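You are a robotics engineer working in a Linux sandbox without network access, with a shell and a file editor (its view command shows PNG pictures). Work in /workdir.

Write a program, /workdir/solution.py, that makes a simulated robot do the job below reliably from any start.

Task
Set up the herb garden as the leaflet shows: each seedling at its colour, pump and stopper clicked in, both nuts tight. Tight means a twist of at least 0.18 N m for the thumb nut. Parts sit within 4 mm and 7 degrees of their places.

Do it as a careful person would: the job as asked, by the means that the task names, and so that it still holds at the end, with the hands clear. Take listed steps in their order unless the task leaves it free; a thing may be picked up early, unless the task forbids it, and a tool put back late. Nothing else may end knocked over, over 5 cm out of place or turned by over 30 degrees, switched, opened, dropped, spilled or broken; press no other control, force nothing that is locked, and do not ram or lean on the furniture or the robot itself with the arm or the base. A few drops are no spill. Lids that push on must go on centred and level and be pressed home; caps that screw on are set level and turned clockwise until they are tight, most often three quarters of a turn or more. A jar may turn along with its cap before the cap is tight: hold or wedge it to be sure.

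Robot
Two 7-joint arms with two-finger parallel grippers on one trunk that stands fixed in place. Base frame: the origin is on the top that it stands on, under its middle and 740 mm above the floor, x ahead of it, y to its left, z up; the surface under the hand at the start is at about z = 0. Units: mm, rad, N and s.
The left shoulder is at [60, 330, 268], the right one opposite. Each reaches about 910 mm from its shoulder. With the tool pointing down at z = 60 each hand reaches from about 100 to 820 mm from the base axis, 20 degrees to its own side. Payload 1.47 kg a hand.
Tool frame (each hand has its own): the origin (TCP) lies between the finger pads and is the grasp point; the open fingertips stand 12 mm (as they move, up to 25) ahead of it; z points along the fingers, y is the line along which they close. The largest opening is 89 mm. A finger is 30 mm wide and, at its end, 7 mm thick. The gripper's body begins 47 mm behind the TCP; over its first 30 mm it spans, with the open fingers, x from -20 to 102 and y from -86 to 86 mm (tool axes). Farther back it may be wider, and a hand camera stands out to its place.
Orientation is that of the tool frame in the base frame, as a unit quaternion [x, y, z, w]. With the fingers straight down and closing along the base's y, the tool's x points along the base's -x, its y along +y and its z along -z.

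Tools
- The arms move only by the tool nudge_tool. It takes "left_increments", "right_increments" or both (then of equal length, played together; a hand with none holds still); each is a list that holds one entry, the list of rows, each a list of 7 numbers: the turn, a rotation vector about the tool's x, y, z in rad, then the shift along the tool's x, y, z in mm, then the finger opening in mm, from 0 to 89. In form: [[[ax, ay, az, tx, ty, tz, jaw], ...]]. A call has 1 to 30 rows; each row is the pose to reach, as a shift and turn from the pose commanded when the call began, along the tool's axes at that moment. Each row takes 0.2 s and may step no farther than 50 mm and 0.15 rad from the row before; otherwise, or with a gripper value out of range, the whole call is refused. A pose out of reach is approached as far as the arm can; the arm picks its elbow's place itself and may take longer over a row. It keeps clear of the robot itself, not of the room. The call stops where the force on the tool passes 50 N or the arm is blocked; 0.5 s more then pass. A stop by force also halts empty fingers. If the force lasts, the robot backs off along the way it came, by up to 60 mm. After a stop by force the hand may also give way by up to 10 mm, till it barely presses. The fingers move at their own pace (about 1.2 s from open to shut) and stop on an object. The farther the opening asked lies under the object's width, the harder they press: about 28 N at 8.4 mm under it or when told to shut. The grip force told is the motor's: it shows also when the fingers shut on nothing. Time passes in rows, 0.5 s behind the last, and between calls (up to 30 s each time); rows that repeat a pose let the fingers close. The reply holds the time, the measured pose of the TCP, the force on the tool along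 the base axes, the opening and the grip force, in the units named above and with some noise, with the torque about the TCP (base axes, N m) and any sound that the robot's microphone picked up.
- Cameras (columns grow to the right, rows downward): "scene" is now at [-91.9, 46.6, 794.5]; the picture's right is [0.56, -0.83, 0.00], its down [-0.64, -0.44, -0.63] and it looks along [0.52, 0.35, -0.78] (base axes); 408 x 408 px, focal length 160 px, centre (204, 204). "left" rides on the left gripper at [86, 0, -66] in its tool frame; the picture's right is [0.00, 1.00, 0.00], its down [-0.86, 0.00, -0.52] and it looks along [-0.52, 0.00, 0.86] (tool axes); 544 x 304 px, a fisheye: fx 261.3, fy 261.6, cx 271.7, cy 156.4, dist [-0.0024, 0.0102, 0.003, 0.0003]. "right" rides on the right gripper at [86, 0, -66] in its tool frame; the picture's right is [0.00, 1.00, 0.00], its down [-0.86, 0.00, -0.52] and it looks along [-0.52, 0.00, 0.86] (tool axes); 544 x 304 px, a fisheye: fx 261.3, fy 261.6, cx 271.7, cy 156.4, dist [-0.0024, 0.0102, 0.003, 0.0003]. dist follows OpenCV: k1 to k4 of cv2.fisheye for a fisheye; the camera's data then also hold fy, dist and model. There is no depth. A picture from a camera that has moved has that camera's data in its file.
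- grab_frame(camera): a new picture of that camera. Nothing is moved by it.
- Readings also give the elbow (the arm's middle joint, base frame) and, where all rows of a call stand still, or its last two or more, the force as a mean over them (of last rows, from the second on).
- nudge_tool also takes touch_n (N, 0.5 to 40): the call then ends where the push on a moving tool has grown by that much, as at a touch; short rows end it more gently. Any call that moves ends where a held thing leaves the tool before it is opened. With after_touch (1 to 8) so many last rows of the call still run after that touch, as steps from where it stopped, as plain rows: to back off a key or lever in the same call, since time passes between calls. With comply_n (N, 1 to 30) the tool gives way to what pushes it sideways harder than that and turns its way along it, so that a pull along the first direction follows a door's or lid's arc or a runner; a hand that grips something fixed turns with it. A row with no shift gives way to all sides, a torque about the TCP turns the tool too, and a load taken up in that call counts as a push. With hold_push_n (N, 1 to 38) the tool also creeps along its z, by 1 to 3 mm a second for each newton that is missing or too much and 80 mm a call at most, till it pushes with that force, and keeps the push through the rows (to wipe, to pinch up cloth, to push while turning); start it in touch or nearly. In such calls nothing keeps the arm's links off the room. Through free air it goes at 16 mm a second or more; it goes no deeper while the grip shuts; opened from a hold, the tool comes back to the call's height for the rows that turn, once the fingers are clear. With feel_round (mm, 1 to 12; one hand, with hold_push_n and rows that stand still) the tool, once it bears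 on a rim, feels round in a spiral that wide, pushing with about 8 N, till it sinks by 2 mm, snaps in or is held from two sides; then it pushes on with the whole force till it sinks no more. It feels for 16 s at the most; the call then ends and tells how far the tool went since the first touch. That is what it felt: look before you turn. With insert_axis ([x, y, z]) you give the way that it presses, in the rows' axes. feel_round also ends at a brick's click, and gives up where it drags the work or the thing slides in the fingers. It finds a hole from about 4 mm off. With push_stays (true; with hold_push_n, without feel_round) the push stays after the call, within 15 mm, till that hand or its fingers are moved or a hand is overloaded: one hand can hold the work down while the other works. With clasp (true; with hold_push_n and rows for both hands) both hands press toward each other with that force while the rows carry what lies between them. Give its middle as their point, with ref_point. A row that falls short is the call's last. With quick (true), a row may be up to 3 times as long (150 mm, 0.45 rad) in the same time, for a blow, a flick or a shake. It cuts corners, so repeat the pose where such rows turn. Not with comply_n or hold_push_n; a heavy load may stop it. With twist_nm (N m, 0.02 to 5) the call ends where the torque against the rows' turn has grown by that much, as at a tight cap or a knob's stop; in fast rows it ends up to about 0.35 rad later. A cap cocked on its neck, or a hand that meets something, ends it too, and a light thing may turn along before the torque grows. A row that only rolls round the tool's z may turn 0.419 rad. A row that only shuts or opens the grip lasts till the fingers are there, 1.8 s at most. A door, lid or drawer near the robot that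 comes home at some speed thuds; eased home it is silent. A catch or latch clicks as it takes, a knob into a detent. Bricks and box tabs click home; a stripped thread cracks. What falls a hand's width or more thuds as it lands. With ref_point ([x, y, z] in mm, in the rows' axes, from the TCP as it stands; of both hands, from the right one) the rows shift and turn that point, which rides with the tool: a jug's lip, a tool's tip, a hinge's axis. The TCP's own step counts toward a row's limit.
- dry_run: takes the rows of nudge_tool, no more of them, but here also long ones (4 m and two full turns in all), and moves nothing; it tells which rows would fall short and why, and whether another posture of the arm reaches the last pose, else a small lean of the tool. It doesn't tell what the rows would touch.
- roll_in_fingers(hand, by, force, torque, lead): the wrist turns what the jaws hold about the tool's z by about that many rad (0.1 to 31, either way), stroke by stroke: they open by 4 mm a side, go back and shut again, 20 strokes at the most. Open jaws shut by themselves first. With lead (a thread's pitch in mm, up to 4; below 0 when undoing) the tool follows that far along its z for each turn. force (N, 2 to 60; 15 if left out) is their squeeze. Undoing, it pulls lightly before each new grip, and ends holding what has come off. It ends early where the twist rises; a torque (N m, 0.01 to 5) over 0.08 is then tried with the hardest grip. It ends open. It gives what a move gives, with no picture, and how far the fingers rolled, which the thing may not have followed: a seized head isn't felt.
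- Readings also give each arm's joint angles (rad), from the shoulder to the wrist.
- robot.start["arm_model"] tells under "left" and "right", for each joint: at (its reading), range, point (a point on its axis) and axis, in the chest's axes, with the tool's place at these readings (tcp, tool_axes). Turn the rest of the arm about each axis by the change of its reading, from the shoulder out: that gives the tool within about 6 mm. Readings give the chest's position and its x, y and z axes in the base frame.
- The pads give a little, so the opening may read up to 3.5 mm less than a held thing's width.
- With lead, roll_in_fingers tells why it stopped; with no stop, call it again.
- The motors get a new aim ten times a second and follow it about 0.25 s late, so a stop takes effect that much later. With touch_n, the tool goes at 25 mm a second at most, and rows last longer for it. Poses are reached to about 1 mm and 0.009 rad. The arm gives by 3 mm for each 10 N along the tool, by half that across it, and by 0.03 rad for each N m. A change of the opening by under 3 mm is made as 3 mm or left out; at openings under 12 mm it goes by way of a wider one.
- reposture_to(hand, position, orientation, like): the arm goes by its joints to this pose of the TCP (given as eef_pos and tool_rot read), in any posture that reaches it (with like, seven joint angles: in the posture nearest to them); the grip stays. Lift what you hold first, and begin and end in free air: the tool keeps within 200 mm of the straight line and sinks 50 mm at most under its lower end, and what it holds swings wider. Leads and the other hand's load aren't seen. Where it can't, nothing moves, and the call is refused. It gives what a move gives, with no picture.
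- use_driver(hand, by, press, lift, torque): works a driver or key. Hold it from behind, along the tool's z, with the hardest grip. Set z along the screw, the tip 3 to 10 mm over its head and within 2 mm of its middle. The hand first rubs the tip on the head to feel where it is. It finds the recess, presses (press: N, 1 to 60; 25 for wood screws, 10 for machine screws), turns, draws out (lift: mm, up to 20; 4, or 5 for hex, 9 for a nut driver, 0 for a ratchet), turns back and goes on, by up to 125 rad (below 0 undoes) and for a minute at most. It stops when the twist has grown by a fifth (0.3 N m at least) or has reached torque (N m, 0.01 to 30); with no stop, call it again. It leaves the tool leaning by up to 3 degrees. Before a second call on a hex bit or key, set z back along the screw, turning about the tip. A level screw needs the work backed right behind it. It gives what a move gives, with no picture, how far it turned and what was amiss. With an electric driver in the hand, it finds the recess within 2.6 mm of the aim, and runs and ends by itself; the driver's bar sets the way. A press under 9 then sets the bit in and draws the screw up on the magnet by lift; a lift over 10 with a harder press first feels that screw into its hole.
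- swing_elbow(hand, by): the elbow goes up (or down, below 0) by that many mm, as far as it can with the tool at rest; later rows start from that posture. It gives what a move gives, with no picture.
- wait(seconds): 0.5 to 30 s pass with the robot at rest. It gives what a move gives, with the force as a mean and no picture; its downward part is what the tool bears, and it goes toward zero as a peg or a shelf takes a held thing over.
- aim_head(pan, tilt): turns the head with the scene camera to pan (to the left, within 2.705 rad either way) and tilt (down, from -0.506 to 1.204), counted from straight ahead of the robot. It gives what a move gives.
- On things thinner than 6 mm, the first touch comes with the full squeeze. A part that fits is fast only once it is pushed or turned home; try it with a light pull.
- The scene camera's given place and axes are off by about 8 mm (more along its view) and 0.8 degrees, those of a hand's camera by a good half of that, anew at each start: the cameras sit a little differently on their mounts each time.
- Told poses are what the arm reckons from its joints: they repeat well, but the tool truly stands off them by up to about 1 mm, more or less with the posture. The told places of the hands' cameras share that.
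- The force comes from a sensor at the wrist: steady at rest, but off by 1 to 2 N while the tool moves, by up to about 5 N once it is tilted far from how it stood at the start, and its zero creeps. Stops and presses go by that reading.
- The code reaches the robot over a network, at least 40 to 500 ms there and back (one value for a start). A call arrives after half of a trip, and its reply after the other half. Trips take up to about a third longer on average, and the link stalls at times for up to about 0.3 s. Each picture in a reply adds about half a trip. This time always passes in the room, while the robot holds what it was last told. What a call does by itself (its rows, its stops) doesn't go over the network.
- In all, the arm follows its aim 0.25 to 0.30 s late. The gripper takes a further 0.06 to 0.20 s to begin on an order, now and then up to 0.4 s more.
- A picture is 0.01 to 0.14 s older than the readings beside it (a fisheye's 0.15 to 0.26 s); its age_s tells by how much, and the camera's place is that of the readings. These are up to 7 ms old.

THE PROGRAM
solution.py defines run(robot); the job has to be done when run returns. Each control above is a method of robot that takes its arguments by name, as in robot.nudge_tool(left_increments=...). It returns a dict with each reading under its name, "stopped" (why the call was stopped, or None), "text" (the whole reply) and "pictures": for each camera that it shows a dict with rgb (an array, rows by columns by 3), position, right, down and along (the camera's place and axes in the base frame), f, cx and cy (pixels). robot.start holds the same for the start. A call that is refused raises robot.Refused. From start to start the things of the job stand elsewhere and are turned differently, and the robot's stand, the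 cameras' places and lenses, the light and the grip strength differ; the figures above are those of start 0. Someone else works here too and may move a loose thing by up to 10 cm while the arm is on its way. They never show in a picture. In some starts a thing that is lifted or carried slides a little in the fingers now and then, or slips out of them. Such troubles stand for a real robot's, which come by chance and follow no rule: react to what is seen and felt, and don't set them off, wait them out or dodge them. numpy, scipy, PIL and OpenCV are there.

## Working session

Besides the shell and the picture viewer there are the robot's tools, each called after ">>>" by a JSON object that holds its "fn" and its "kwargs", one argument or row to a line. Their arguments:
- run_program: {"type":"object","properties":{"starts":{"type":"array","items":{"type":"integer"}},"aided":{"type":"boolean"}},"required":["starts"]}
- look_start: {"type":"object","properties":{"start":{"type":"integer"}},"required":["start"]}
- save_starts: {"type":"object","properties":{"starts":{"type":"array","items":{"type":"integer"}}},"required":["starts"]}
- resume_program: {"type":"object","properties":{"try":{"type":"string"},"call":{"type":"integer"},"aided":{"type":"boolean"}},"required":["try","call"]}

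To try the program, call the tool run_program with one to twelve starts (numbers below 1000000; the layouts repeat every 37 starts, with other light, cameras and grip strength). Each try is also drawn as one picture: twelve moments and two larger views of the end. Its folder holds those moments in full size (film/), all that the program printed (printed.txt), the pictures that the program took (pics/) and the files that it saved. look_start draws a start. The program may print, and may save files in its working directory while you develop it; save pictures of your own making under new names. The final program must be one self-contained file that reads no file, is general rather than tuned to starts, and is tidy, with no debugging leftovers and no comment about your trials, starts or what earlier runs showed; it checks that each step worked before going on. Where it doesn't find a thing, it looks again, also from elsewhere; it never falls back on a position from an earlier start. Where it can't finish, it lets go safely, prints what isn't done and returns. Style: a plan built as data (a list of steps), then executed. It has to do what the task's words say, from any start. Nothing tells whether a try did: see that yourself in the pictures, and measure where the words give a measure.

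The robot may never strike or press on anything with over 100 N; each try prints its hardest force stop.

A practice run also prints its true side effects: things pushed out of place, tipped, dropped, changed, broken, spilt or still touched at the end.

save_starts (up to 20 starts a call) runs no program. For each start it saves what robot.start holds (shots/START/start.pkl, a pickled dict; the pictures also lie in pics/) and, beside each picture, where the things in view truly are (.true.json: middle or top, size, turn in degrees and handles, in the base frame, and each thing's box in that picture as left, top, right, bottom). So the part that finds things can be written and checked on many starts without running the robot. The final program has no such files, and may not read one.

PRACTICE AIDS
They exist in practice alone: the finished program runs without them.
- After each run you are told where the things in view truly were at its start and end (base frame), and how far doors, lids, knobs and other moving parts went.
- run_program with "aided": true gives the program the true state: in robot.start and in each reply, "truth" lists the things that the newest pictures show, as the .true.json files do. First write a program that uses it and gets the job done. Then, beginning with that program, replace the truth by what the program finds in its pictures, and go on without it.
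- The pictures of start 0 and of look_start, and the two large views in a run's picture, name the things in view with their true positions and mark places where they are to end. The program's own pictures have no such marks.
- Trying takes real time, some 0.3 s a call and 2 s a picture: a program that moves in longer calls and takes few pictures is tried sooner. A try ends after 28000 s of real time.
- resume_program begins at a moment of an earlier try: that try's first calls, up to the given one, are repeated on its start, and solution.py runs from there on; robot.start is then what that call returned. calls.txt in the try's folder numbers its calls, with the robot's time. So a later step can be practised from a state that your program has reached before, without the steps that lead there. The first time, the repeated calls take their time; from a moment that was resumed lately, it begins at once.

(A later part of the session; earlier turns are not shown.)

```bash
cd /workdir; cat src/g_bench.py src/h_grasps.py
```

```text
# ---------------------------------------------------------------- the two hands at the table

PARKING = ((90, 400, 500), (115, 400, 500), (65, 400, 500), (90, 250, 560), (40, 250, 560), (0, 230, 560), (-35, 230, 560))
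TALLEST = 270
MOUNT_PLAY = np.array([4, 4, 7, 0.008, 0.008, 0.008])


class Bench:
    """Moves the hands about the table and keeps track of what stands on it."""

    def __init__(self, robot):
        self.link = Link(robot)
        self.hands = [Hand(self.link, side) for side in ("left", "right")]
        self.things = [Thing(name) for name, kind in KINDS.items() for _ in range(kind.count)]
        pictures = robot.start["pictures"]
        scene = View(pictures["scene"], gains=white_balance(pictures["scene"]))
        self.wall = find_wall([scene] + [hand.view(pictures[hand.side]) for hand in self.hands])
        self.middle = carry(inverse(self.wall), scene.onto(scene.centre, 0.0))[1]
        self.area = (-840, -40), (self.middle - 720, self.middle + 800)
        self.unexplored = [block(around(6000), around(6000), (0, TALLEST))]
        self.doubts, self.spots = [], np.zeros((0, 3))
        self.parking = {hand: self.parking_place(hand) for hand in self.hands}

    def named(self, name):
        return [thing for thing in self.things if thing.name == name]

    def other(self, hand):
        return self.hands[hand is self.hands[0]]

    def resting(self, *without):
        carried = [hand.load for hand in self.hands]
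        return [thing for thing in self.things if thing.pose is not None and thing not in (*without, *carried)]

    def solids(self, *without):
        return [TABLE_TOP, block((-25, 500), around(6000), (0, 2000), pose=self.wall), *self.unexplored,
                *(piece.placed(thing.pose) for thing in self.resting(*without) for piece in thing.kind.hull)]

    def scenery(self, point, *without):
        """The things that may stand before or behind a point in a close picture."""
        return [(thing.kind.model, thing.pose) for thing in self.resting(*without)
                if norm(thing.middle[:2] - point[:2]) < thing.kind.reach + 200]

    def relocate(self, thing, pose):
        """Notes that a thing has moved, and with it all that is fitted together with it."""
        motion = pose @ np.linalg.inv(thing.pose)
        for member in self.things:
            if member.root is thing.root:
                member.pose = motion @ member.pose

    def free_spots(self, thing, towards):
        """Upright poses for a thing on the bare table, well apart and the handiest first."""
        kind = thing.kind
        spots = self.spots[self.spots[:, 2] > min(kind.reach + 30, 110)] * (1, 1, 0)
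        detour = norm(spots - thing.middle) + 0.5 * norm(spots - towards) + 2 * np.maximum(norm(spots) - 500, 0)
        yaws = headings(kind, np.eye(4), np.pi / 4)
        balls, solids, chosen = part_balls(kind), self.solids(thing)[1:], []
        for spot in spots[np.argsort(detour)]:
            if len(chosen) < 30 and all(norm(spot - other) > 60 for other in chosen):
                poses = np.array([standing(spot, yaw) for yaw in yaws])
                clear = poses[clearance(balls_at(poses, balls), solids + HEAD_POLE) > 30]
                chosen += [spot] * bool(len(clear))
                yield from clear

    def body(self, hand, parked=True):
        """The rest of the robot, as it stands or as it will once the other hand is parked."""
        other = self.other(hand)
        return HEAD_POLE + other.solids(other.arm.postures([self.parking[other]])[0][0] if parked else other.joints)

    def parking_place(self, hand):
        """A pose beside the table's middle that the hand can swing to without nearing the wall."""
        arm, outward = hand.arm, np.sign(hand.arm.base[1])
        for bearing, radius, height in PARKING:
            bearing *= outward * DEG
            sweep = np.linspace(arm.bearing(origin(hand.pose)), bearing, 12)
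            way = arm.base + np.c_[np.cos(sweep), np.sin(sweep), 0 * sweep] * np.r_[[200] * 11, radius][:, None]
            if carry(inverse(self.wall), way)[:, 0].max() < -170:
                break
        return tool_down(way[-1] + height * UP, bearing + np.pi)

    def park(self, hand):
        if norm(origin(hand.pose) - origin(self.parking[hand])) > 10:
            hand.go(self.parking[hand], self.solids(), self.body(hand, parked=False))

    def travel(self, hand, goal):
        """Brings a hand to a pose by a clear way, with the other hand parked."""
        self.park(self.other(hand))
        hand.go(goal, self.solids(), self.body(hand))

    def sight(self, camera, points, solids=()):
        """How well a hand's camera in a pose would show each of the points, from 0 to 1."""
        local = carry(inverse(camera), points)
        distance = norm(local)
        across, down = (unit(local[:, :2]) * np.arccos(local[:, 2:] / distance[:, None])).T
        seen = (np.abs(across) < 0.9) & (np.abs(down) < 0.52) & ((down < 0.1) | (np.abs(across) < 0.25))
        if solids:
            seen[seen] = first_hits(solids, origin(camera), points[seen] - origin(camera))[0] > 1
        return seen * np.minimum(520 / distance, 1) ** 2

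    def blinds(self, hand, joints):
        """What may stand between a hand's camera and the table."""
        upright = [piece.placed(thing.pose) for thing in self.resting() if thing.name in BY_THE_WALL for piece in thing.kind.hull]
        return upright + HEAD_POLE + self.other(hand).arm.column() + hand.arm.column() + hand.arm.links(joints)

    def vantages(self, hands, points, weights, aims, distance, used):
        """Hands and clear poses by how much they show of the weighted points, unlike the views used so far."""
        turns = np.array([tool_down((0, 0, 0), yaw * DEG, pitch * DEG) for pitch in (-31, -15, 0) for yaw in range(0, 360, 20)])
        offsets = -distance * (turns @ CAMERA)[:, :3, 2] - (turns @ CAMERA)[:, :3, 3]
        poses = np.array([shift(*(aim + offset)) @ turn for aim in aims for offset, turn in zip(offsets, turns)])
        choices = []
        for hand in hands:
            near = poses[(norm(poses[:, :2, 3] - hand.arm.base[:2]) < 760) & (poses[:, 0, 3] > -150)]
            if not len(near):
                continue
            joints, reached = hand.arm.postures(near, margin=0.25)
            idle = bool(used) and used[-1].mount is not hand.mount
            for pose, posture in zip(near[reached], joints[reached]):
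                novelty = min([2, *(norm(turn_between(view.tool, pose)) + norm(origin(view.tool) - origin(pose)) / 300 for view in used)])
                appeal = novelty / (1 + 0.15 * idle + 0.05 * np.abs(posture - hand.joints).max() + 0.1 * abs(posture[4]))
                choices.append((appeal * self.sight(pose @ CAMERA, points) @ weights, appeal, hand, pose, posture))
        solids, bodies, checked = self.solids(), {hand: self.body(hand) for hand in hands}, []
        for hope, appeal, hand, pose, posture in sorted(choices, key=lambda choice: -choice[0])[:300]:
            while checked and checked[-1][0] >= hope:
                yield checked.pop()[1:]
            if hope > 0 and min(hand.room(posture[None], solids, bodies[hand], 89))[0] > 30:
                gain = appeal * self.sight(pose @ CAMERA, points, self.blinds(hand, posture)) @ weights
                checked = sorted([*checked, (gain, hand, pose)], key=lambda choice: choice[0])
        yield from (choice[1:] for choice in reversed(checked))

    def snapshot(self, hands, points, weights, aims, distance, views):
        """Adds a picture from the best vantage that a hand can get to, and returns that hand."""
        for hand, pose in itertools.islice(self.vantages(hands, points, weights, aims, distance, views), 8):
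            with contextlib.suppress(NoWay):
                self.travel(hand, pose)
                views.append(hand.look())
                return hand
        return None

    def views_of(self, hand, thing, distances):
        """Pictures of a thing from different sides, as many as the hand can get."""
        points, views = carry(thing.pose, thing.kind.corners), []
        aims = [carry(thing.pose, (share * thing.kind.reach, 0, thing.kind.height)) for share in (0, -0.5, 0.5)]
        for distance in distances:
            self.snapshot([hand], points, np.ones(len(points)), aims, distance, views)
        return views

    def survey(self, focus=None):
        """Looks over the table, first round a focus if there is one, till the things without a pose are found."""
        lost = [thing for thing in self.things if thing.pose is None]
        points, aims = (level_grid(self.wall, *self.area, cell).reshape(-1, 3) for cell in (50, 190))
        barred = HEAD_POLE + [solid for hand in self.hands for solid in hand.arm.column()]
        unseen, views, before = np.ones(len(points)), [], []
        if focus is not None:
            aims = np.vstack([aims, focus * (1, 1, 0)])

        def trust(point):
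            aside = abs(carry(inverse(self.wall), point)[1] - self.middle - 100) if focus is None else 2 * norm(point - focus)
            return 0.4 ** sum(norm((point - doubt)[:2]) < 25 for doubt in self.doubts) / (1 + (aside / 700) ** 4)

        for radius, looks in zip((110, 200, 400, 1000, 2000), (6 if focus is None else 2, 3, 3, 4, 4)):
            wanted = 1 if focus is None else np.exp(-0.5 * (norm(points - focus) / radius) ** 2)
            for _ in range(looks):
                if hand := self.snapshot(self.hands, points, unseen * wanted, aims, 520 if focus is None else 420, views):
                    unseen *= 1 - 0.7 * self.sight(views[-1].pose, points, self.blinds(hand, hand.joints))
            for thing in lost:
                thing.pose = None
            chart = Chart(views, self.wall, *self.area, 4.0)
            scores = search(chart, self.things, barred, trust)
            doubtful = [thing for thing, score in scores.items() if score < 0.6
                        and not any(name == thing.name and norm(thing.middle - place) < 25 for name, place in before)]
            if len(scores) == len(lost) and not doubtful:
                break
            before = [(thing.name, thing.middle) for thing in scores]
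            points = np.vstack([points, *(carry(thing.pose, (0, 0, thing.kind.height)) for thing in doubtful)])
            unseen = np.append(unseen, [25 * (0.7 - scores[thing]) for thing in doubtful])
        if focus is None:
            self.unexplored, self.spots = [], chart.bare_spots()
        for thing in lost:
            if thing.pose is None:
                raise GiveUp(f"the {thing.name} was not found")
        return views

    def explore(self):
        """Finds everything, and the spots of bare table that are clear of the wooden rests under the parts."""
        views = self.survey()
        for hand in self.hands:
            views += self.calibrate(hand, views)
        for thing in self.things:
            if thing.name not in BY_THE_WALL:
                thing.pose = measure(thing, views, 8, self.scenery(thing.middle, thing), turned=True).pose
            if thing.kind.support:
                footprint = thing.kind.hull[0].placed(standing(origin(thing.pose) * (1, 1, 0) - UP, heading(thing.pose)))
                self.spots[:, 2] = np.minimum(self.spots[:, 2], footprint.distance(self.spots * (1, 1, 0)) - 25)

    def seek(self, thing):
        """Finds a thing again that is not where it was taken to be."""
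        focus = thing.middle * (1, 1, 0)
        if thing.base or thing.askew or thing.kind.reach > 40:
            hand = min(self.hands, key=lambda hand: norm(focus - hand.arm.base))
            if views := self.views_of(hand, thing, (320, 280) if thing.kind.reach > 40 else (220, 220)):
                fit = measure(thing, views, 25, self.scenery(focus, thing))
                if fit.quality > 0.4:
                    return self.relocate(thing, fit.pose)
        if thing.base or any(rider.base is thing for rider in self.things):
            raise Trouble(f"the {thing.name} cannot be made out")
        former, thing.pose, thing.askew = thing.pose, None, False
        try:
            self.survey(focus)
        finally:
            thing.pose = former if thing.pose is None else thing.pose

    def calibrate(self, hand, far_views):
        """Finds how a hand's camera sits on its mount from several views of one thing, and returns those."""
        for thing in [*self.named("tank"), *self.named("deck"), *self.named("lamp"), *self.named("basket")]:
            if norm(thing.middle - hand.arm.base) < 640:
                views = self.views_of(hand, thing, (300, 220, 220, 300))
                if len(views) >= 3:
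                    own = views + [view for view in far_views if view.mount is hand.mount]
                    others = self.scenery(thing.middle, thing)
                    thing.pose = measure(thing, own, 10, others, turned=True).pose
                    fit = measure(thing, own, 8, others, MOUNT_PLAY)
                    if fit.quality > 0.4:
                        thing.pose = fit.pose
                        return views
                    hand.mount[:] = 0
        return []
# ---------------------------------------------------------------- choosing grasps

PITCHES = np.arange(-60, 61, 10) * DEG
PAD_BACK, FINGER_HALF = 11.0, 15.0
APPROACH_GAP, RELEASE_GAP = 16.0, 9.0


@functools.cache
def grips(kind):
    """The tool's poses in a part's frame in which it can hold the part, and how awkward each is."""
    poses, costs = [], []
    for (rank, hold), slide, roll, pitch, yaw in itertools.product(enumerate(kind.holds), kind.slides, kind.rolls, PITCHES,
                                                                   (0, np.pi) if kind.sides == 1 else (0,)):
        pads = (slide, kind.across, hold + PAD_BACK * np.cos(pitch) + FINGER_HALF * abs(np.sin(pitch)))
        poses.append(tool_down(pads, yaw, pitch) @ spin(x=roll) @ shift(z=PAD_BACK - finger_tips(kind.width)))
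        costs.append(0.3 * rank + abs(slide) / 25 + 10 * abs(roll) + (pitch / 0.5) ** 2 + abs(pitch))
    poses, costs = np.array(poses), np.array(costs)
    fits = clearance(balls_at(poses, gripper_balls(round(kind.width + APPROACH_GAP))), kind.hull) > 1
    return poses[fits], costs[fits]


def squared(kind, held):
    """A part's pose in the tool frame once the closing fingers have turned and centred it."""
    pads = shift(z=finger_tips(kind.width) - PAD_BACK)
    held = pads @ spin(*np.cross(held[:3, 1], (0, np.sign(held[1, 1]), 0))) @ inverse(pads) @ held
    return shift(y=-carry(held, (0, kind.across, 0))[1]) @ held


def strain(bench, hand, poses, opening, rise, without):
    """How awkward tool poses are for a hand that comes down from rise above them; infinite if impossible."""
    arm, flat = hand.arm, poses.reshape(-1, 4, 4)
    costs = 4 * np.abs(flat[:, 2, 1])
    left = np.flatnonzero((norm(flat[:, :2, 3] - arm.base[:2]) < 880) & (flat[:, 2, 2] < -0.4) & (costs < 2))
    for setback in hand.setbacks:
        costs += 3 * np.exp(-np.sum(((flat - setback)[:, :3] / (0.9, 0.9, 0.9, 70)) ** 2, (1, 2)))
    solids, body = bench.solids(*without), bench.body(hand)
    for height in (0, rise):
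        if len(left):
            joints, reached = arm.postures(shift(z=height) @ flat[left])
            left, joints = left[reached], joints[reached]
        if len(left):
            from_things, from_body = hand.room(joints, solids, body, opening)
            slack = np.minimum(joints - arm.low, arm.high - joints).min(1)
            costs[left] += (2 * np.maximum(1 - from_things / 10, 0) ** 2 + 3 * np.maximum(1 - from_body / 35, 0) ** 2
                            + 2 * np.maximum(1 - slack / 0.45, 0) ** 2 + 0.3 * np.abs(joints[:, 4])
                            + 3 * np.maximum(0.7 - np.abs(joints[:, [3, 5]]), 0).sum(1))
            left = left[(from_things > 0.5) & (from_body > 3)]
    if len(left):
        aloft = flat[left]
        aloft[:, 2, 3] = 260
        costs[left] += 4 * (clearance(balls_at(aloft, gripper_balls(round(opening))), body) < 5)
    result = np.full(len(flat), np.inf)
    result[left] = costs[left]
    return result.reshape(poses.shape[:-2])


def headroom(kind):
    """How far above its grip a hand has a part clear of its fingers and in sight."""
    return kind.height - min(kind.holds) + 32


@dataclass
class Goal:
    """Where a part is to be let go of, coming down from rise above; with upright, by a tool that is not pitched."""
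    pose: np.ndarray
    rise: float
    upright: bool = False


@dataclass
class Grasp:
    """A hand, a thing, the turn that stands for the thing's pose and the tool's pose in that turned frame."""
    cost: float
    hand: Hand
    thing: Thing
    turn: np.ndarray
    grip: np.ndarray

    @property
    def tool(self):
        return self.thing.pose @ self.turn @ self.grip


def leaving(bench, hand, thing, pose, held):
    """The cost of picking a thing up from a pose, for each of its turns and each of the grips held."""
    kind = thing.kind
    return strain(bench, hand, pose @ kind.turns[:, None] @ held, kind.width + APPROACH_GAP, headroom(kind), [thing])


def arriving(bench, hand, thing, goal, held):
    """The same for setting it down at a goal."""
    kind = thing.kind
    costs = strain(bench, hand, goal.pose @ kind.turns[:, None] @ held, kind.width + RELEASE_GAP, goal.rise, [thing])
    return costs + np.where(goal.upright & (held[:, 2, 2] > -0.99), np.inf, 0)


def best_grasp(bench, things, goal, hands, stay=0.0):
    """The least awkward way to take one of the things to a goal, if any. stay weighs a turn of the tool."""
    kind, found = things[0].kind, []
    for hand in hands:
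        held, costs = grips(kind)
        costs = costs + arriving(bench, hand, things[0], goal, held).min(0)
        held, costs = held[np.isfinite(costs)], costs[np.isfinite(costs)]
        for thing in things if len(held) else ():
            likeness = np.einsum("tgab,ab->tg", (thing.pose @ kind.turns[:, None] @ held)[..., :3, :3], hand.pose[:3, :3])
            total = costs + leaving(bench, hand, thing, thing.pose, held) + stay * np.sqrt(np.abs(3 - likeness))
            turn, grip = np.unravel_index(np.argmin(total), total.shape)
            found.append(Grasp(total[turn, grip], hand, thing, kind.turns[turn], held[grip]))
    return min((grasp for grasp in found if np.isfinite(grasp.cost)), key=lambda grasp: grasp.cost, default=None)


def staging(bench, things, goal):
    """For taking one of the things to a goal by way of the table: the cost, the thing and where to stand it."""
    kind = things[0].kind
    held, costs = grips(kind)
    last = {hand: costs + arriving(bench, hand, things[0], goal, held).min(0) for hand in bench.hands}
    found = []
    for thing in things:
        first = {hand: costs + leaving(bench, hand, thing, thing.pose, held).min(0) for hand in bench.hands}
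        for spot in bench.free_spots(thing, origin(goal.pose)):
            cost = 0
            for ends in (first, last):
                usable = {hand: np.isfinite(ends[hand]) for hand in ends}
                cost += min(np.min(ends[hand][usable[hand]] + leaving(bench, hand, thing, spot, held[usable[hand]]), initial=np.inf)
                            for hand in ends)
            if np.isfinite(cost):
                found.append((cost + norm(origin(spot) - thing.middle) / 300, thing, Goal(spot, headroom(kind))))
            if len(found) >= 6 * (1 + things.index(thing)):
                break
    return min(found, key=lambda choice: choice[0], default=(np.inf, None, None))
```

```bash
cd /workdir; cat src/i_job.py src/j_steps.py
```

```text
# ---------------------------------------------------------------- handling parts

SLIDE = np.array([7, 0.5, 7, 0, 0.4, 0])
SEEN, AWKWARD = 0.25, 6.5


class Missing(Trouble):
    """A thing is not where it was taken to be."""

    def __init__(self, thing):
        super().__init__(f"the {thing.name} is not where it was")
        self.thing = thing


class Worker:
    """Picks parts up, carries them and lets go of them."""

    def __init__(self, bench):
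        self.bench = bench

    def hover(self, hand, tool, height):
        """Brings a hand to a height above a tool pose, or as near to that as it reaches."""
        bench = self.bench
        poses = np.array([raised(tool, height * share) for share in (1, 0.85, 0.7, 0.55)])
        joints, reached = hand.arm.postures(poses)
        goal = poses[np.argmax(reached & (hand.room(joints, [], bench.body(hand), hand.width)[1] > 3))]
        try:
            if norm((origin(goal) - origin(hand.pose))[:2]) > 20 or norm(turn_between(goal, hand.pose)) > 0.3:
                bench.travel(hand, goal)
            elif goal[2, 3] > hand.pose[2, 3] - 5:
                hand.move(goal)
            else:
                hand.descend(goal)
        except NoWay:
            hand.setbacks.append(tool)
            raise

    def locate(self, thing, views, slack, turned=False):
        fit = measure(thing, views, slack, self.bench.scenery(thing.middle, thing), turned=turned)
        note("locate", thing, fit)
        if fit.quality < SEEN:
            raise Missing(thing)
        self.bench.relocate(thing, fit.pose)

    def mind_neighbours(self, thing, view):
        """Measures the small things round a thing anew, as far as a view shows them."""
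        for other in self.bench.resting(thing):
            if other.base is None and other.kind.reach < 40 and norm((other.middle - thing.middle)[:2]) < thing.kind.reach + 120:
                fit = measure(other, [view], 8, self.bench.scenery(other.middle, other))
                if fit.quality > 0.5 and fit.count > 30:
                    note("locate", other, fit)
                    other.pose = fit.pose

    def fetch(self, things, goal):
        """Takes one of the things into a hand that can bring it to a goal, by way of the table if need be."""
        grasp = best_grasp(self.bench, things, goal, self.bench.hands)
        if grasp is None or grasp.cost > AWKWARD:
            cost, thing, spot = staging(self.bench, things, goal)
            if cost < (grasp.cost if grasp else np.inf):
                self.stand(self.pick(best_grasp(self.bench, [thing], spot, self.bench.hands), spot), spot)
                grasp = best_grasp(self.bench, [thing], goal, self.bench.hands)
        return self.pick(grasp, goal)

    def approach(self, grasp, goal):
        """Brings the open fingers over a thing, measuring it on the way, and returns the grasp as corrected."""
        if grasp is None:
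            raise Trouble("no hand can take the part to its place")
        hand, thing, kind = grasp.hand, grasp.thing, grasp.thing.kind
        note("pick", grasp)
        hand.grip(kind.width + APPROACH_GAP)
        for height, slack in ((headroom(kind) + 70, 14), (headroom(kind), 4)):
            self.hover(hand, grasp.tool, height)
            view = hand.look()
            self.locate(thing, [view], slack, turned=slack > 10)
            if slack > 10:
                self.mind_neighbours(thing, view)
            grasp = best_grasp(self.bench, [thing], goal, [hand], stay=3)
            if grasp is None:
                raise Trouble(f"the {thing.name} needs another grasp")
        self.hover(hand, grasp.tool, headroom(kind))
        return grasp

    def pick(self, grasp, goal):
        grasp = self.approach(grasp, goal)
        hand, thing, kind = grasp.hand, grasp.thing, grasp.thing.kind
        with hand.dipping():
            hand.descend(grasp.tool)
            hand.grip(kind.width - kind.squeeze)
            note("gripped", hand, grasp.tool)
            if not hand.holds(kind):
                hand.grip(kind.width + APPROACH_GAP)
                raise Missing(thing)
            hand.load, hand.load_pose = thing, squared(kind, inverse(hand.pose) @ thing.pose @ grasp.turn)
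            if thing.askew and hand.move(raised(hand.pose, 10), step=2, touch_n=10):
                self.release(hand)
                raise Trouble(f"the {thing.name} is stuck")
            thing.askew = False
        return hand

    def check_load(self, hand, view):
        """Notes it if the load has slid in the fingers."""
        thing, tool, model = hand.load, hand.pose, hand.load.kind.model
        if not hand.holds(thing.kind):
            raise Trouble(f"the {thing.name} has slipped out of the fingers")
        held, others = tool @ hand.load_pose, self.bench.scenery(origin(tool))
        pads = tool @ shift(z=finger_tips(hand.width) - PAD_BACK)
        steady = fit_model(model, held, [view], np.array([1, 0.5, 0, 0, 0.01, 0]), (3, 2, 2), others, pads)
        slid = fit_model(model, sweep(model, held, [view], SLIDE, others, pads), [view], SLIDE / 5, (3, 2, 2), others, pads)
        note("load", hand, steady)
        note("load", hand, slid)
        if slid.count > 30 and slid.quality > max(steady.quality + 0.25, 0.4):
            hand.load_pose = inverse(tool) @ slid.pose
            view.screens[-1] = model, slid.pose

    def aim(self, hand, goal):
        """The turn of a goal's pose at which a hand best sets down its load, if there is one."""
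        costs = arriving(self.bench, hand, hand.load, goal, inverse(hand.load_pose)[None])[:, 0]
        return hand.load.kind.turns[np.argmin(costs)] if np.isfinite(costs.min()) else None

    def release(self, hand):
        thing = hand.load
        thing.pose, hand.load = hand.pose @ hand.load_pose, None
        hand.grip(max(hand.width + RELEASE_GAP, 16))
        hand.rise(headroom(thing.kind))

    def stand(self, hand, spot=None):
        """Stands the load on the table, at a spot or on the nearest one that is free."""
        thing = hand.load
        spots = [spot] if spot else (Goal(pose, headroom(thing.kind)) for pose in self.bench.free_spots(thing, origin(hand.pose)))
        for spot in spots:
            if (turn := self.aim(hand, spot)) is not None:
                break
        else:
            raise Trouble(f"there is no room to put the {thing.name} down")
        self.hover(hand, spot.pose @ turn @ inverse(hand.load_pose), spot.rise)
        self.check_load(hand, hand.look())
        with hand.dipping():
            if hand.lower(spot.pose @ turn @ inverse(hand.load_pose), 8) > 8:
                self.bench.spots[norm(self.bench.spots[:, :2] - spot.pose[:2, 3]) < 60, 2] = 0
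                raise Trouble(f"the {thing.name} met something on the table")
            self.release(hand)
        thing.pose = standing(origin(thing.pose) * (1, 1, 0), heading(thing.pose))

    def free_hands(self):
        for hand in self.bench.hands:
            if hand.load:
                self.stand(hand)

    def stand_down(self):
        """Puts down whatever is still held and takes both hands out of the way."""
        self.bench.link.calls = 0
        for _ in range(3):
            with contextlib.suppress(Trouble):
                for hand in self.bench.hands:
                    hand.load = hand.load if hand.load and hand.holds(hand.load.kind) else None
                self.free_hands()
                for hand in sorted(self.bench.hands, key=lambda hand: hand.pose[2, 3]):
                    self.bench.park(hand)
                return
# ---------------------------------------------------------------- the steps of the leaflet

TIGHT = 0.25
PECKS = ((0, 0), (2, 0), (-2, 0), (0, 1.5), (0, -1.5), (4, 0), (-4, 0), (2, 1.5), (-2, -1.5), (2, -1.5), (-2, 1.5))
ATTEMPTS = 8


def set_in(hand, tool, depth):
    """Lowers the load into a loose seat, feeling for the opening where it catches."""
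    for radius in (4, 4, 7, 0):
        above = hand.lower(tool, depth + 5)
        if above < 3 + depth / 6:
            return
        if radius:
            hand.feel(8, radius)
            tool = raised(hand.pose, tool[2, 3] - hand.pose[2, 3])
    raise Trouble(f"the {hand.load.name} does not go in")


def tuck_in(hand, tool, depth):
    """Dips one corner of the deck into the tank, slides it up to the walls and then lays the deck level."""
    seat = tool @ hand.load_pose
    end = -1 if inverse(hand.load_pose)[0, 3] > 0 else 1
    corner = np.array([end * DECK_LONG / 2, -DECK_WIDE / 2, 0])

    def tucked(along, across, height, slant):
        slope = slant * (depth + 0.5)
        return (seat @ shift(*corner + (end * along, -across, height)) @ spin(slope / DECK_WIDE, end * slope / DECK_LONG)
                @ shift(*-corner) @ inverse(hand.load_pose))

    hand.move(tucked(-4, -4, depth + 12, 1), step=10)
    hand.settle(tucked(-4, -4, depth + 12, 1))
    if hand.move(tucked(-4, -4, 4.5, 1), step=3, touch_n=4):
        raise Trouble("the deck does not go in")
    note("dipped", hand, tucked(-4, -4, 4.5, 1))
    hand.move(tucked(3, 2.5, 4.5, 1), step=2)
    note("slid", hand, tucked(3, 2.5, 4.5, 1))
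    hand.follow([tucked(2.5, 2, 4.5, slant) for slant in (0.8, 0.6, 0.4, 0.2, 0)])
    note("levelled", hand, tucked(2.5, 2, 4.5, 0))
    if hand.lower(tucked(2, 1.5, 0, 0), 4.5) > 4:
        raise Trouble("the deck does not go in")


def peck_in(hand, tool, depth):
    """Tries a long load's foot at places round its opening in turn, as feeling round would only tilt it."""
    across = tool[:3, 1]
    for forth, aside in PECKS:
        aim = shift(*forth * np.cross(across, UP) + aside * across) @ tool
        if hand.lower(aim, depth + 4) < depth - 8:
            return set_in(hand, aim, depth)
        hand.rise(5)
    raise Trouble(f"the {hand.load.name} does not go in")


def drop_in(hand, tool, depth):
    """Holds the load well inside its opening, from where it settles by itself."""
    if hand.move(raised(tool, depth + 5), step=5, touch_n=5) or hand.move(tool, step=4, touch_n=4):
        note("touched", hand, tool)
        if hand.pose[2, 3] > tool[2, 3] + 6:
            raise Trouble(f"the {hand.load.name} does not go in")


def click_in(hand, tool, depth):
    """Presses the load home till it clicks."""
    hand.link.clicked = False
    if hand.lower(tool, depth + 5) > depth - 2.5:
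        hand.feel(8, 4)
    hand.press(tool[2, 3] - 7)
    if not hand.link.clicked:
        raise Trouble(f"the {hand.load.name} does not click in")


def tighten(worker, nut):
    """Runs a nut down its stud till it is tight."""
    goal = Goal(nut.pose, headroom(nut.kind), upright=True)
    grasp = worker.approach(best_grasp(worker.bench, [nut], goal, worker.bench.hands, stay=1), goal)
    with grasp.hand.dipping():
        grasp.hand.descend(raised(grasp.tool, 3))
        rolled = grasp.hand.screw(TIGHT)
    if rolled is None:
        raise Missing(nut)


@dataclass
class Step:
    """One part, its seat on a base, how it gets there and from how far above the seat it is guided in.

    looks are the heights for pictures on the way; a part that hides its base has it measured beforehand instead.
    drop is the height at which it is let go of, and mark is a model of what shows the seat itself.
    """
    part: str
    base: str
    seat: np.ndarray
    fit: Callable
    depth: float
    looks: tuple
    hides: bool = False
    drop: float = 0.0
    mark: list = None
    finish: Callable = None


PLAN = [
    Step("pump", "tank", shift(RING_X, 0, TANK_FLOOR), click_in, 8, (85, 22)),
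    Step("deck", "tank", shift(z=LEDGE), tuck_in, 10, (60,), hides=True),
    Step("stopper", "deck", shift(STOPPER_X, 0, DECK_THICK - FLANGE), click_in, 9, (60, 25)),
    *(Step("basket", "deck", shift(*hole, DECK_THICK - BASKET_RIM), drop_in, 30, (70, 45), drop=10.5) for hole in HOLES.values()),
    *(Step(herb, "deck", shift(*hole, DECK_THICK - BASKET_RIM + BASKET_FLOOR), set_in, 25, (95, 62)) for herb, hole in HOLES.items()),
    *(Step("post", "tank", shift(end * SOCKET_X, 0, SOCKET_FLOOR), peck_in, 54, (90, 66)) for end in ENDS),
    Step("lamp", "tank", shift(z=SOCKET_FLOOR + POST_SHOULDER), set_in, 28, (60,), hides=True),
    *(Step("nut", "lamp", shift(end * SOCKET_X, 0, NUT_SEAT), set_in, 8, (70, 45), drop=6, mark=STUD, finish=tighten) for end in ENDS),
]


class Fitting:
    """One step of the plan under way. An attempt goes on from wherever the one before was cut short."""

    def __init__(self, worker, step):
        self.worker, self.bench, self.step = worker, worker.bench, step
        self.base = self.bench.named(step.base)[0]
        self.hand, self.part, self.finished, self.misses = None, None, False, 0

    @property
    def goal(self):
        return Goal(raised(self.base.pose @ self.step.seat, self.step.drop), self.step.looks[0], self.step.finish is tighten)

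    def attempt(self):
        if self.part is None:
            self.hand = self.holder()
            self.place()
        if self.step.finish and not self.finished:
            self.step.finish(self.worker, self.part)
            self.part.pose, self.finished = raised(self.part.pose, -self.step.drop), True
        self.inspect()

    def holder(self):
        """The hand with the part in it. A part that has missed its seat twice is put down and taken anew."""
        for hand in self.bench.hands:
            if hand.load and self.misses < 2:
                return hand
        self.worker.free_hands()
        loose = [thing for thing in self.bench.named(self.step.part) if thing.base is None]
        loose = [thing for thing in loose if thing.askew] or loose
        if self.step.hides:
            self.preview(loose)
        self.misses = 0
        return self.worker.fetch(loose, self.goal)

    def preview(self, loose):
        grasp = best_grasp(self.bench, loose, self.goal, self.bench.hands)
        hand = grasp.hand if grasp else min(self.bench.hands, key=lambda hand: norm(self.base.middle - hand.arm.base))
        if views := self.bench.views_of(hand, self.base, (260, 260)):
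            self.worker.locate(self.base, views, 6)

    def place(self):
        step, worker, hand, part = self.step, self.worker, self.hand, self.hand.load
        self.misses += 1
        if (turn := worker.aim(hand, self.goal)) is None:
            self.misses += 1
            raise Trouble(f"the {step.part} cannot reach its place as it is held")
        for height in step.looks:
            worker.hover(hand, self.goal.pose @ turn @ inverse(hand.load_pose), height)
            view = hand.look()
            worker.check_load(hand, view)
            if not step.hides:
                worker.locate(self.base, [view], 8 if height == step.looks[0] else 3)
        seat = self.goal.pose
        if step.mark:
            marked = self.base.pose @ shift(*origin(step.seat)[:2], self.base.kind.height)
            fit = fit_model(step.mark, marked, [view], np.array([2.0, 2, 0, 0, 0, 0]), (5, 3, 2, 2))
            note("locate", Thing("stud", marked), fit)
            seat = fit.pose @ inverse(marked) @ seat if fit.quality > SEEN else seat
        tool = seat @ turn @ inverse(hand.load_pose)
        worker.hover(hand, tool, step.looks[-1])
        with hand.dipping():
            step.fit(hand, tool, step.depth)
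            worker.release(hand)
        self.part, self.finished, part.base = part, False, self.base
        part.pose = raised(seat, 0 if step.finish else -step.drop) @ turn

    def inspect(self):
        """Makes sure by a picture that the part sits in its seat, and where in doubt by more of them."""
        bench, part, hand = self.bench, self.part, self.hand
        hand.rise(40)
        views = [hand.look()]
        for more in ((), (200 + part.kind.reach / 2,) * 2):
            views += bench.views_of(hand, part, more)
            with contextlib.suppress(Missing):
                self.worker.locate(self.base, views, 6)
            others = bench.scenery(part.middle, part)
            seated = measure(part, views, 3, others)
            note("locate", part, seated)
            if seated.quality > 0.45 and norm(origin(seated.pose) - origin(part.pose)) < 3.5:
                return
        astray = measure(Thing(part.name, part.pose, askew=True), views, 15, others)
        note("locate", part, astray)
        gap = norm(carry(astray.pose, part.kind.corners).mean(0) - carry(part.pose, part.kind.corners).mean(0))
        if max(astray.quality, seated.quality) < SEEN or (gap > 3.5 and astray.quality > seated.quality + 0.1):
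            part.pose = astray.pose
            raise Missing(part)

    def recover(self, trouble):
        """Finds what has slipped out of the fingers or is not where it was."""
        for hand in self.bench.hands:
            if hand.load and not hand.holds(hand.load.kind):
                part, seat, hand.load = hand.load, self.base.pose @ self.step.seat, None
                below = origin(hand.pose @ hand.load_pose)
                part.askew = bool(norm((below - origin(seat))[:2]) < 20)
                part.pose = standing(origin(seat) if part.askew else below * (1, 1, 0), heading(hand.pose @ hand.load_pose))
                hand.grip(part.kind.width + APPROACH_GAP)
                self.bench.seek(part)
        if isinstance(trouble, Missing):
            self.worker.free_hands()
            if trouble.thing is self.part:
                self.part.base, self.part.askew, self.part = None, True, None
            self.bench.doubts.append(trouble.thing.middle)
            self.bench.seek(trouble.thing)


def persist(attempt, recover=None):
    """Makes attempts till one works."""
    trouble = None
    for _ in range(ATTEMPTS):
        try:
            if trouble and recover:
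                recover(trouble)
            return attempt()
        except Trouble as error:
            trouble = error
            note("TROUBLE", trouble)
            print(f"Trying again: {trouble}")
    raise GiveUp(str(trouble))


def run(robot):
    bench = Bench(robot)
    worker, to_do = Worker(bench), list(PLAN)
    try:
        persist(bench.explore)
        while to_do:
            note("STEP", to_do[0].part)
            fitting = Fitting(worker, to_do[0])
            persist(fitting.attempt, fitting.recover)
            to_do.pop(0)
    except GiveUp as reason:
        print(f"Stopped, as {reason}. Not done: {', '.join(step.part for step in to_do)}.")
    finally:
        worker.stand_down()
```

```bash
cd /workdir; cat dev/notes.py dev/quick.py dev/record.py; cat runs/021_start7/printed.txt runs/021_start7/notes.txt; cat runs/021_start1/printed.txt; tail -n 3 runs/021_start{6,15,18}/notes.txt | cut -c1-200
```

```text
_B=[]
def _f(v,n=1): return '['+' '.join(f'{x:.{n}f}' for x in v)+']'
def _d(a,b): return _f(carry(inverse(a),origin(b)))+_f(turn_between(a,b)/DEG)
_out=open('notes.txt','w')
def note(what,*a):
    L=_B[0].link; s=f'{L.calls:4d} {L.readings["time_s"]:5.0f} {what} '
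    if what=='locate': s+=f'{a[0].name} q{a[1].quality:.2f} n{a[1].count} {_d(a[0].pose,a[1].pose)} at {_f(origin(a[1].pose))} sp{_f(a[1].spread*[1,1,1,57,57,57])}'
    elif what=='pick': g=a[0]; s+=f'{g.thing.name} {g.hand.side} c{g.cost:.1f} pitch {np.degrees(np.arccos(-g.grip[2,2].clip(-1,1))):.0f} at {_f(origin(g.thing.pose))}'
    elif what=='load': h,f=a; s+=f'{h.load.name} q{f.quality:.2f} n{f.count} {_d(h.pose@h.load_pose,f.pose)} sp{_f(f.spread*[1,1,1,57,57,57])}'
    elif a and isinstance(a[0],Hand):
        h=a[0]; s+=f'{h.side} p{_f(origin(h.pose))} F{_f(h.reading("contact_force"))} M{_f(h.reading("moment"),2)} w{h.width} g{h.reading("grip_force")}'+(f' off{_f(origin(h.pose)-origin(a[1]))}' if len(a)>1 else '')+' '+' '.join(map(str,a[2:]))
    else: s+=' '.join(map(str,a))
    if what in('locate','load') and 'truth' in L.readings and (what=='load' or a[0].name!='stud'):
        t=a[0] if what=='locate' else a[0].load; P=a[1].pose if what=='locate' else a[0].pose@a[0].load_pose
        c=carry(P,(0,0,t.kind.height/2)); T=[x for x in L.readings['truth'] if t.name in x['name']]
        if T:
            x=min(T,key=lambda x:norm(x['centre']-c)); d=x['centre']-c
            if what=='load': d=P[:3,:3].T@d
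            s=s.split(' sp[')[0]+f' T{_f(d)}t{x["tilt"]}'
    _out.write(s+'\n'); _out.flush()
_init=Bench.__init__
def _binit(self,robot): _init(self,robot); _B[:]=[self]
Bench.__init__=_binit
def extra(r): return {k:v for k,v in r.items() if not k.startswith(('left_','right_','chest','head','time_s','pictures','text','truth','stops so far')) and v}
import base64,time,traceback
_explore=Bench.explore
def _cached(b):
    st=b.link.robot.start; key=str((st['left_eef_pos'],st['right_eef_pos'],int(np.sum(st['pictures']['scene']['rgb'])//2000000)))
    if key in CACHE:
        poses,mounts,spots=_pickle.loads(base64.b64decode(CACHE[key]))
        for t,p in zip(b.things,poses): t.pose=p
        for h,m in zip(b.hands,mounts): h.mount[:]=m
        b.spots=spots.astype(float); b.unexplored=[]
    else:
        _explore(b)
        open('cache.txt','w').write(repr(key)+':'+repr(base64.b64encode(_pickle.dumps(([t.pose for t in b.things],[h.mount for h in b.hands],b.spots.astype(np.float16)))))+',\n')
Bench.explore=_cached
import pickle as _pickle
class _Recorder:
    def __init__(self, robot):
        self._r, self.start, self.Refused, self.log, self.n = robot, robot.start, robot.Refused, [], 0
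        self.log.append(('start', {}, robot.start))
    def __getattr__(self, name):
        def call(**kw):
            self.n += 1
            if self.n > 2000: raise SystemExit('budget')
            reply = getattr(self._r, name)(**kw)
            self.log.append((name, kw, reply))
            return reply
        return call
    def save(self):
        log = []
        for name, kw, reply in self.log:
            reply = dict(reply)
            reply['pictures'] = {c: {**p, 'rgb': cv2.imencode('.png', np.asarray(p['rgb'], np.uint8))[1].tobytes()} for c, p in reply.get('pictures', {}).items()}
            log.append((name, kw, reply))
        _pickle.dump(log, open('log.pkl', 'wb'))
_run = run
def run(robot):
    np.set_printoptions(suppress=True, precision=2, linewidth=200)
    rec = _Recorder(robot)
    try: _run(rec)
    finally: rec.save()
Trying again: no hand can take the part to its place
Trying again: no hand can take the part to its place
Trying again: no hand can take the part to its place
Trying again: no hand can take the part to its place
 100   187 STEP pump
 100   187 TROUBLE no hand can take the part to its place
 100   187 TROUBLE no hand can take the part to its place
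 100   187 TROUBLE no hand can take the part to its place
 100   187 TROUBLE no hand can take the part to its place
Stopped, as the mint was not found. Not done: pump, deck, stopper, basket, basket, basket, basket, basil, thyme, mint, sage, post, post, lamp, nut, nut.
==> runs/021_start6/notes.txt <==
 124   229 press right p[347.1 -339.2 97.0] F[-1.7 0.0 7.3] M[0.00 -0.04 0.01] w8.0 g27.7 off[0.0 0.0 1.3] False
 125   230 press right p[347.3 -338.9 96.0] F[-5.2 -0.3 14.8] M[-0.04 0.16 0.03] w8.0 g28.2 off[0.0 0.0 0.3] True
 126   232 eased right p[347.3 -339.0 96.0] F[-0.4 0.0 0.5] M[-0.01 -0.11 0.03] w8.0 g28.5 

==> runs/021_start15/notes.txt <==
 112   230 locate nut q0.83 n37 [-0.3 0.1 0.0][0.0 0.0 0.0] at [483.4 -75.2 0.0] T[2.6 -0.8 0.5]t0
 114   235 locate stopper q0.87 n77 [0.2 -0.3 0.0][0.0 0.0 -2.5] at [352.1 -63.0 0.0] sp[0.1 0.1 0.0 0.0 0.0 1.5]
 117   242 gripped left p[354.0 -64.4 40.6] F[-0.4 -0.2 -0.4] M[0.06 -0.07 -0.01] w8.0 g28.0 off[0.5 0.6 -0.1] 

==> runs/021_start18/notes.txt <==
 110   202 gripped left p[260.1 -55.6 41.5] F[0.4 -0.8 0.1] M[0.12 0.05 0.02] w8.0 g27.7 off[0.1 0.1 -0.6] 
 116   213 load stopper q0.48 n37 [-2.4 -0.1 -0.8][-0.0 0.2 -0.0] sp[0.3 0.3 0.0 0.0 0.6 0.0]
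 116   213 load stopper q0.60 n47 [-8.6 0.2 2.1][-0.0 9.5 -0.0] sp[0.7 0.1 1.0 0.0 1.7 0.0]
```

```bash
cd /workdir; free -m; nproc; cat /sys/fs/cgroup/memory.max /sys/fs/cgroup/memory.peak /sys/fs/cgroup/memory.events 2>/dev/null; df -h /workdir /tmp | cat; cat tools/dev.py; cat /tmp/ev3.py; cat tools/fake.py; cat /tmp/t.py /tmp/sub.py
```

```text
               total        used        free      shared  buff/cache   available
Mem:            3984         340        3630          13         234        3643
Swap:              0           0           0
2
Filesystem      Size  Used Avail Use% Mounted on
/dev/vda        252G  2.4G   79G   3% /
/dev/vda        252G  2.4G   79G   3% /
import glob,sys,pickle,json,os
for _f in sorted(glob.glob('/workdir/src/*.py')): exec(compile(open(_f).read(),_f,'exec'))
np.set_printoptions(suppress=True,precision=2,linewidth=200)
CAM_AT=None
def loadpic(path):
    p=json.load(open(path[:-4]+'.json')); p['rgb']=cv2.imread(path)[...,::-1].copy(); return p
def mount_of():
    return pose_of((86,0,-66),np.array([[0,1,0],[-0.8559,0,-0.5171],[-0.5171,0,0.8559]]).T)
def loadview(path,mount,opening=89):
    p=loadpic(path); v=View(p,mount=mount); v.tool=v.told@inverse(mount_of()); v.screens=[(finger_pieces(opening),v.tool)]; return v
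def draw(view,items,scale=3,crop=True,gamma=0.7,others=(),pad=15):
    im=cv2.resize((255*(np.clip(view.rgb,0,255)/255)**gamma).astype(np.uint8)[...,::-1],None,fx=scale,fy=scale,interpolation=cv2.INTER_CUBIC); allp=[]
    for pieces,pose in items:
        e=visible_edges(pieces,pose,view,others)
        if not len(e.points): continue
        px,n=e.seen(view,pose); f,_,t=find_edges(view,e,pose,2); allp.append(px)
        for a,b,w in zip(px,f,t):
            good=w*np.exp(-.5*norm(a-b)**2)>0.4
            cv2.circle(im,tuple(np.int32((a+0.5)*scale*16-8)),16,(255,255,0) if good else (0,0,255),-1,cv2.LINE_AA,4)
    if crop and allp:
        a=np.vstack(allp); lo=np.maximum(a.min(0)-pad,0)*scale; hi=(a.max(0)+pad)*scale
        im=im[int(lo[1]):int(hi[1]),int(lo[0]):int(hi[0])]
    return im
def sheet(ims,path='/workdir/pics/m.png',W=1800):
    rows=[];cur=[];w=0
    for im in ims:
        im=im[:,:W]
        if w+im.shape[1]>W: rows.append(cur);cur=[];w=0
        cur.append(im);w+=im.shape[1]+2
    rows.append(cur); out=[]
    for r in rows:
        H=max(i.shape[0] for i in r); x=np.hstack([np.pad(i,((0,H-i.shape[0]+2),(0,2),(0,0))) for i in r]); out.append(np.pad(x,((0,0),(0,max(0,W+4-x.shape[1])),(0,0)))[:,:W+4])
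    cv2.imwrite(path,np.vstack(out))
def say(n,f): print(n,origin(f.pose),'yaw %.2f lean %.2f q %.2f n %d'%(heading(f.pose)/DEG,lean(f.pose)/DEG,f.quality,f.count),f.spread*[1,1,1,57,57,57])
def loadlog(run):
    log=pickle.load(open(f'/workdir/runs/{run}/log.pkl','rb'))
    for n,kw,r in log:
        for p in r['pictures'].values(): p['rgb']=cv2.imdecode(np.frombuffer(p['rgb'],np.uint8),1)
    return log
def logviews(log):
    link=type('L',(),{})(); link.readings=dict(log[0][2]); hands={s:Hand(link,s) for s in('left','right')}; out=[]
    for i,(n,kw,r) in enumerate(log):
        link.readings.update(r)
        if n=='grab_frame' and kw['camera'] in hands:
            v=hands[kw['camera']].view(r['pictures'][kw['camera']]); v.side=kw['camera']; v.call=i; v.readings=dict(link.readings); out.append(v)
    return out
def show(v,gamma=.75): return (255*(np.clip(v.rgb,0,255)/255)**gamma).astype(np.uint8)[...,::-1].copy()
NAMES={'tank':'tank','planting deck':'deck','grow lamp':'lamp','post':'post','pump':'pump','stopper':'stopper','basket':'basket','nut':'nut','basil':'basil','thyme':'thyme','mint':'mint','sage':'sage'}
def truths(k):
    T_={}
    for f in glob.glob(f'/workdir/shots/{k%37}/pics/*.true.json'):
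        j=json.load(open(f))
        for t in (j if isinstance(j,list) else j.get('things',[])): T_[t['name'],tuple(t['centre'])]=t
    out=[]
    for t in T_.values():
        for a,b in NAMES.items():
            if a in t['name']:
                c=np.array(t['centre']); P=standing(c,t['yaw']*DEG); h=KINDS[b].height
                if b=='pump' and t['tilt']>45: P=P@spin(y=-np.pi/2)
                out.append((b,P@shift(z=-h/2),t))
    return out
def tri(*obs):
    A=np.zeros((3,3));b=np.zeros(3)
    for v,p in obs:
        r=v.rays(np.array(p,float)); M=np.eye(3)-np.outer(r,r); A+=M; b+=M@origin(v.pose)
    return np.linalg.solve(A,b)
def wallof(log):
    st=log[0][2]; p=st['pictures']; link=type('L',(),{})(); link.readings=dict(st)
    sc=View(p['scene'],gains=white_balance(p['scene']))
    return find_wall([sc]+[Hand(link,s).view(p[s]) for s in('left','right')]), sc.onto(sc.centre,0.)
def runviews(run):
    import base64
    log=loadlog(run); V=logviews(log); k=int(run.split('start')[1])
    f=[c for c in sorted(glob.glob(f'/workdir/runs/*_start{k}/cache.txt')) if c.split('/')[-2]<=run]
    if f:
        poses,mounts,spots=pickle.loads(base64.b64decode(list(eval('{'+open(f[-1]).read()+'}').values())[0]))
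        for v in V: v.mount[:]=mounts[v.side=='right']
    return log,{v.call:v for v in V}
def crop(v,point,r=50,scale=3,gamma=.75):
    c=np.int32(v.project(np.array(point,float))); im=np.pad(show(v,gamma),((r,r),(r,r),(0,0))); c=np.clip(c,0,v.size-1)
    return cv2.resize(im[c[1]:c[1]+2*r,c[0]:c[0]+2*r],None,fx=scale,fy=scale,interpolation=cv2.INTER_CUBIC)
def cached_bench(k):
    import base64
    exec(open('/workdir/tools/fake.py').read(),globals())
    f=sorted(glob.glob(f'/workdir/runs/*_start{k}/cache.txt'))[-1]
    poses,mounts,spots=pickle.loads(base64.b64decode(list(eval('{'+open(f).read()+'}').values())[0]))[:3]
    b=Bench(Fake(k%37)); b.unexplored=[]; b.spots=spots.astype(float)
    for t,p in zip(b.things,poses): t.pose=p
    return b
exec(open('/workdir/tools/dev.py').read()); exec(open('/workdir/tools/fake.py').read()); import time
DEBUG={}
for run in sys.argv[1:]:
    k=int(run.split('start')[1]); log=loadlog(run); V=logviews(log)[:9]
    f=Fake(k%37); f.start=log[0][2]; b=Bench(f); t0=time.time()
    barred = HEAD_POLE + [solid for hand in b.hands for solid in hand.arm.column()]
    sc=search(Chart(V,b.wall,*b.area,4.0),b.things,barred,lambda p:1/(1+(abs(carry(inverse(b.wall),p)[1]-b.middle-100)/700)**4)); T=truths(k); line=''
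    for t in b.things:
        n,P=t.name,t.pose
        tt=[(norm(origin(Q)-origin(P)),turn_between(P,Q)) for c,Q,_ in T if c==n] if P is not None else []
        if tt: d,a=min(tt,key=lambda x:x[0]); line+=f' {n[:3]}{d:.0f}({sc[t]*10:.0f},{DEBUG[t]*10:.0f})'
        elif P is None: line+=f' {n}:NONE'
    print(run,line,round(time.time()-t0))
# kinematic stand-in for the robot, for checking plans without the simulator
class Fake:
    class Refused(Exception): pass
    def __init__(s,k):
        s.start=pickle.load(open(f'/workdir/shots/{k}/start.pkl','rb')); s.st={a:b for a,b in s.start.items()}; s.arm={h:Arm(s.start,h) for h in('left','right')}; s.rows=0
    def reply(s,**kw): return {**s.st,'stopped':None,'text':'',**kw}
    def nudge_tool(s,**kw):
        for h in s.arm:
            if h+'_increments' not in kw: continue
            rows=np.array(kw[h+'_increments'][0]); assert 1<=len(rows)<=30,len(rows)
            P=pose_of(s.st[h+'_eef_pos'],Rotation.from_quat(s.st[h+'_tool_rot']).as_matrix()); prev=P; q=np.array(s.st[h+'_joint angles'])
            for r in rows:
                N=displaced(P,np.r_[r[3:6],r[:3]]); assert norm(origin(N)-origin(prev))<50 and norm(turn_between(prev,N))<.15; prev=N
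                q[0]+=q[2]*.1; q[2]*=.9
                q=s.arm[h].postures([N],q)[0][0]
            s.st.update({h+'_eef_pos':origin(N),h+'_tool_rot':Rotation.from_matrix(N[:3,:3]).as_quat(),h+'_joint angles':q,h+'_gripper_width':rows[-1,6]}); s.st['time_s']=round(s.st['time_s']+.2*len(rows)+.6,1)
        return s.reply()
    def grab_frame(s,camera): return s.reply()
    def swing_elbow(s,hand,by): return s.reply()
    def reposture_to(s,hand,position,orientation,like):
        s.st.update({hand+'_eef_pos':position,hand+'_tool_rot':orientation,hand+'_joint angles':like}); s.st['time_s']+=2; return s.reply()
exec(open('/workdir/tools/dev.py').read()); exec(open('/workdir/tools/fake.py').read())
os.chdir('/tmp'); exec(open('/workdir/dev/notes.py').read()); import time,traceback
Hand.look=lambda s:type('V',(),{'screens':[0],'mount':s.mount,'tool':s.pose})()
measure=lambda thing,*a,**k:Fit(thing.pose,1,1,np.zeros(6)); fit_model=lambda m,p,*a,**k:Fit(p,1,1,np.zeros(6)); Hand.holds=lambda s,k:True; sweep=lambda m,p,*a:p
Hand.lower=lambda s,p,st:(s.move(p),0)[1]
for k in map(int,sys.argv[1:]):
    b=cached_bench(k)
    Fake.roll_in_fingers=lambda s,**k:s.reply(stopped='the twist rose to the torque')
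    _r=Fake.reply; Fake.reply=lambda s,**k:_r(s,heard='snap',**k)
    w=Worker(b)
    for step in PLAN:
        t=time.time(); f=Fitting(w,step); persist(f.attempt,f.recover)
        print(step.part,b.link.calls,round(time.time()-t,1),end='; ')
    w.stand_down(); print()
def sub(f,a,b,n=1):
    s=open('/workdir/src/'+f).read(); assert s.count(a)>=1,(f,a); open('/workdir/src/'+f,'w').write(s.replace(a,b) if n==0 else s.replace(a,b,n))
```

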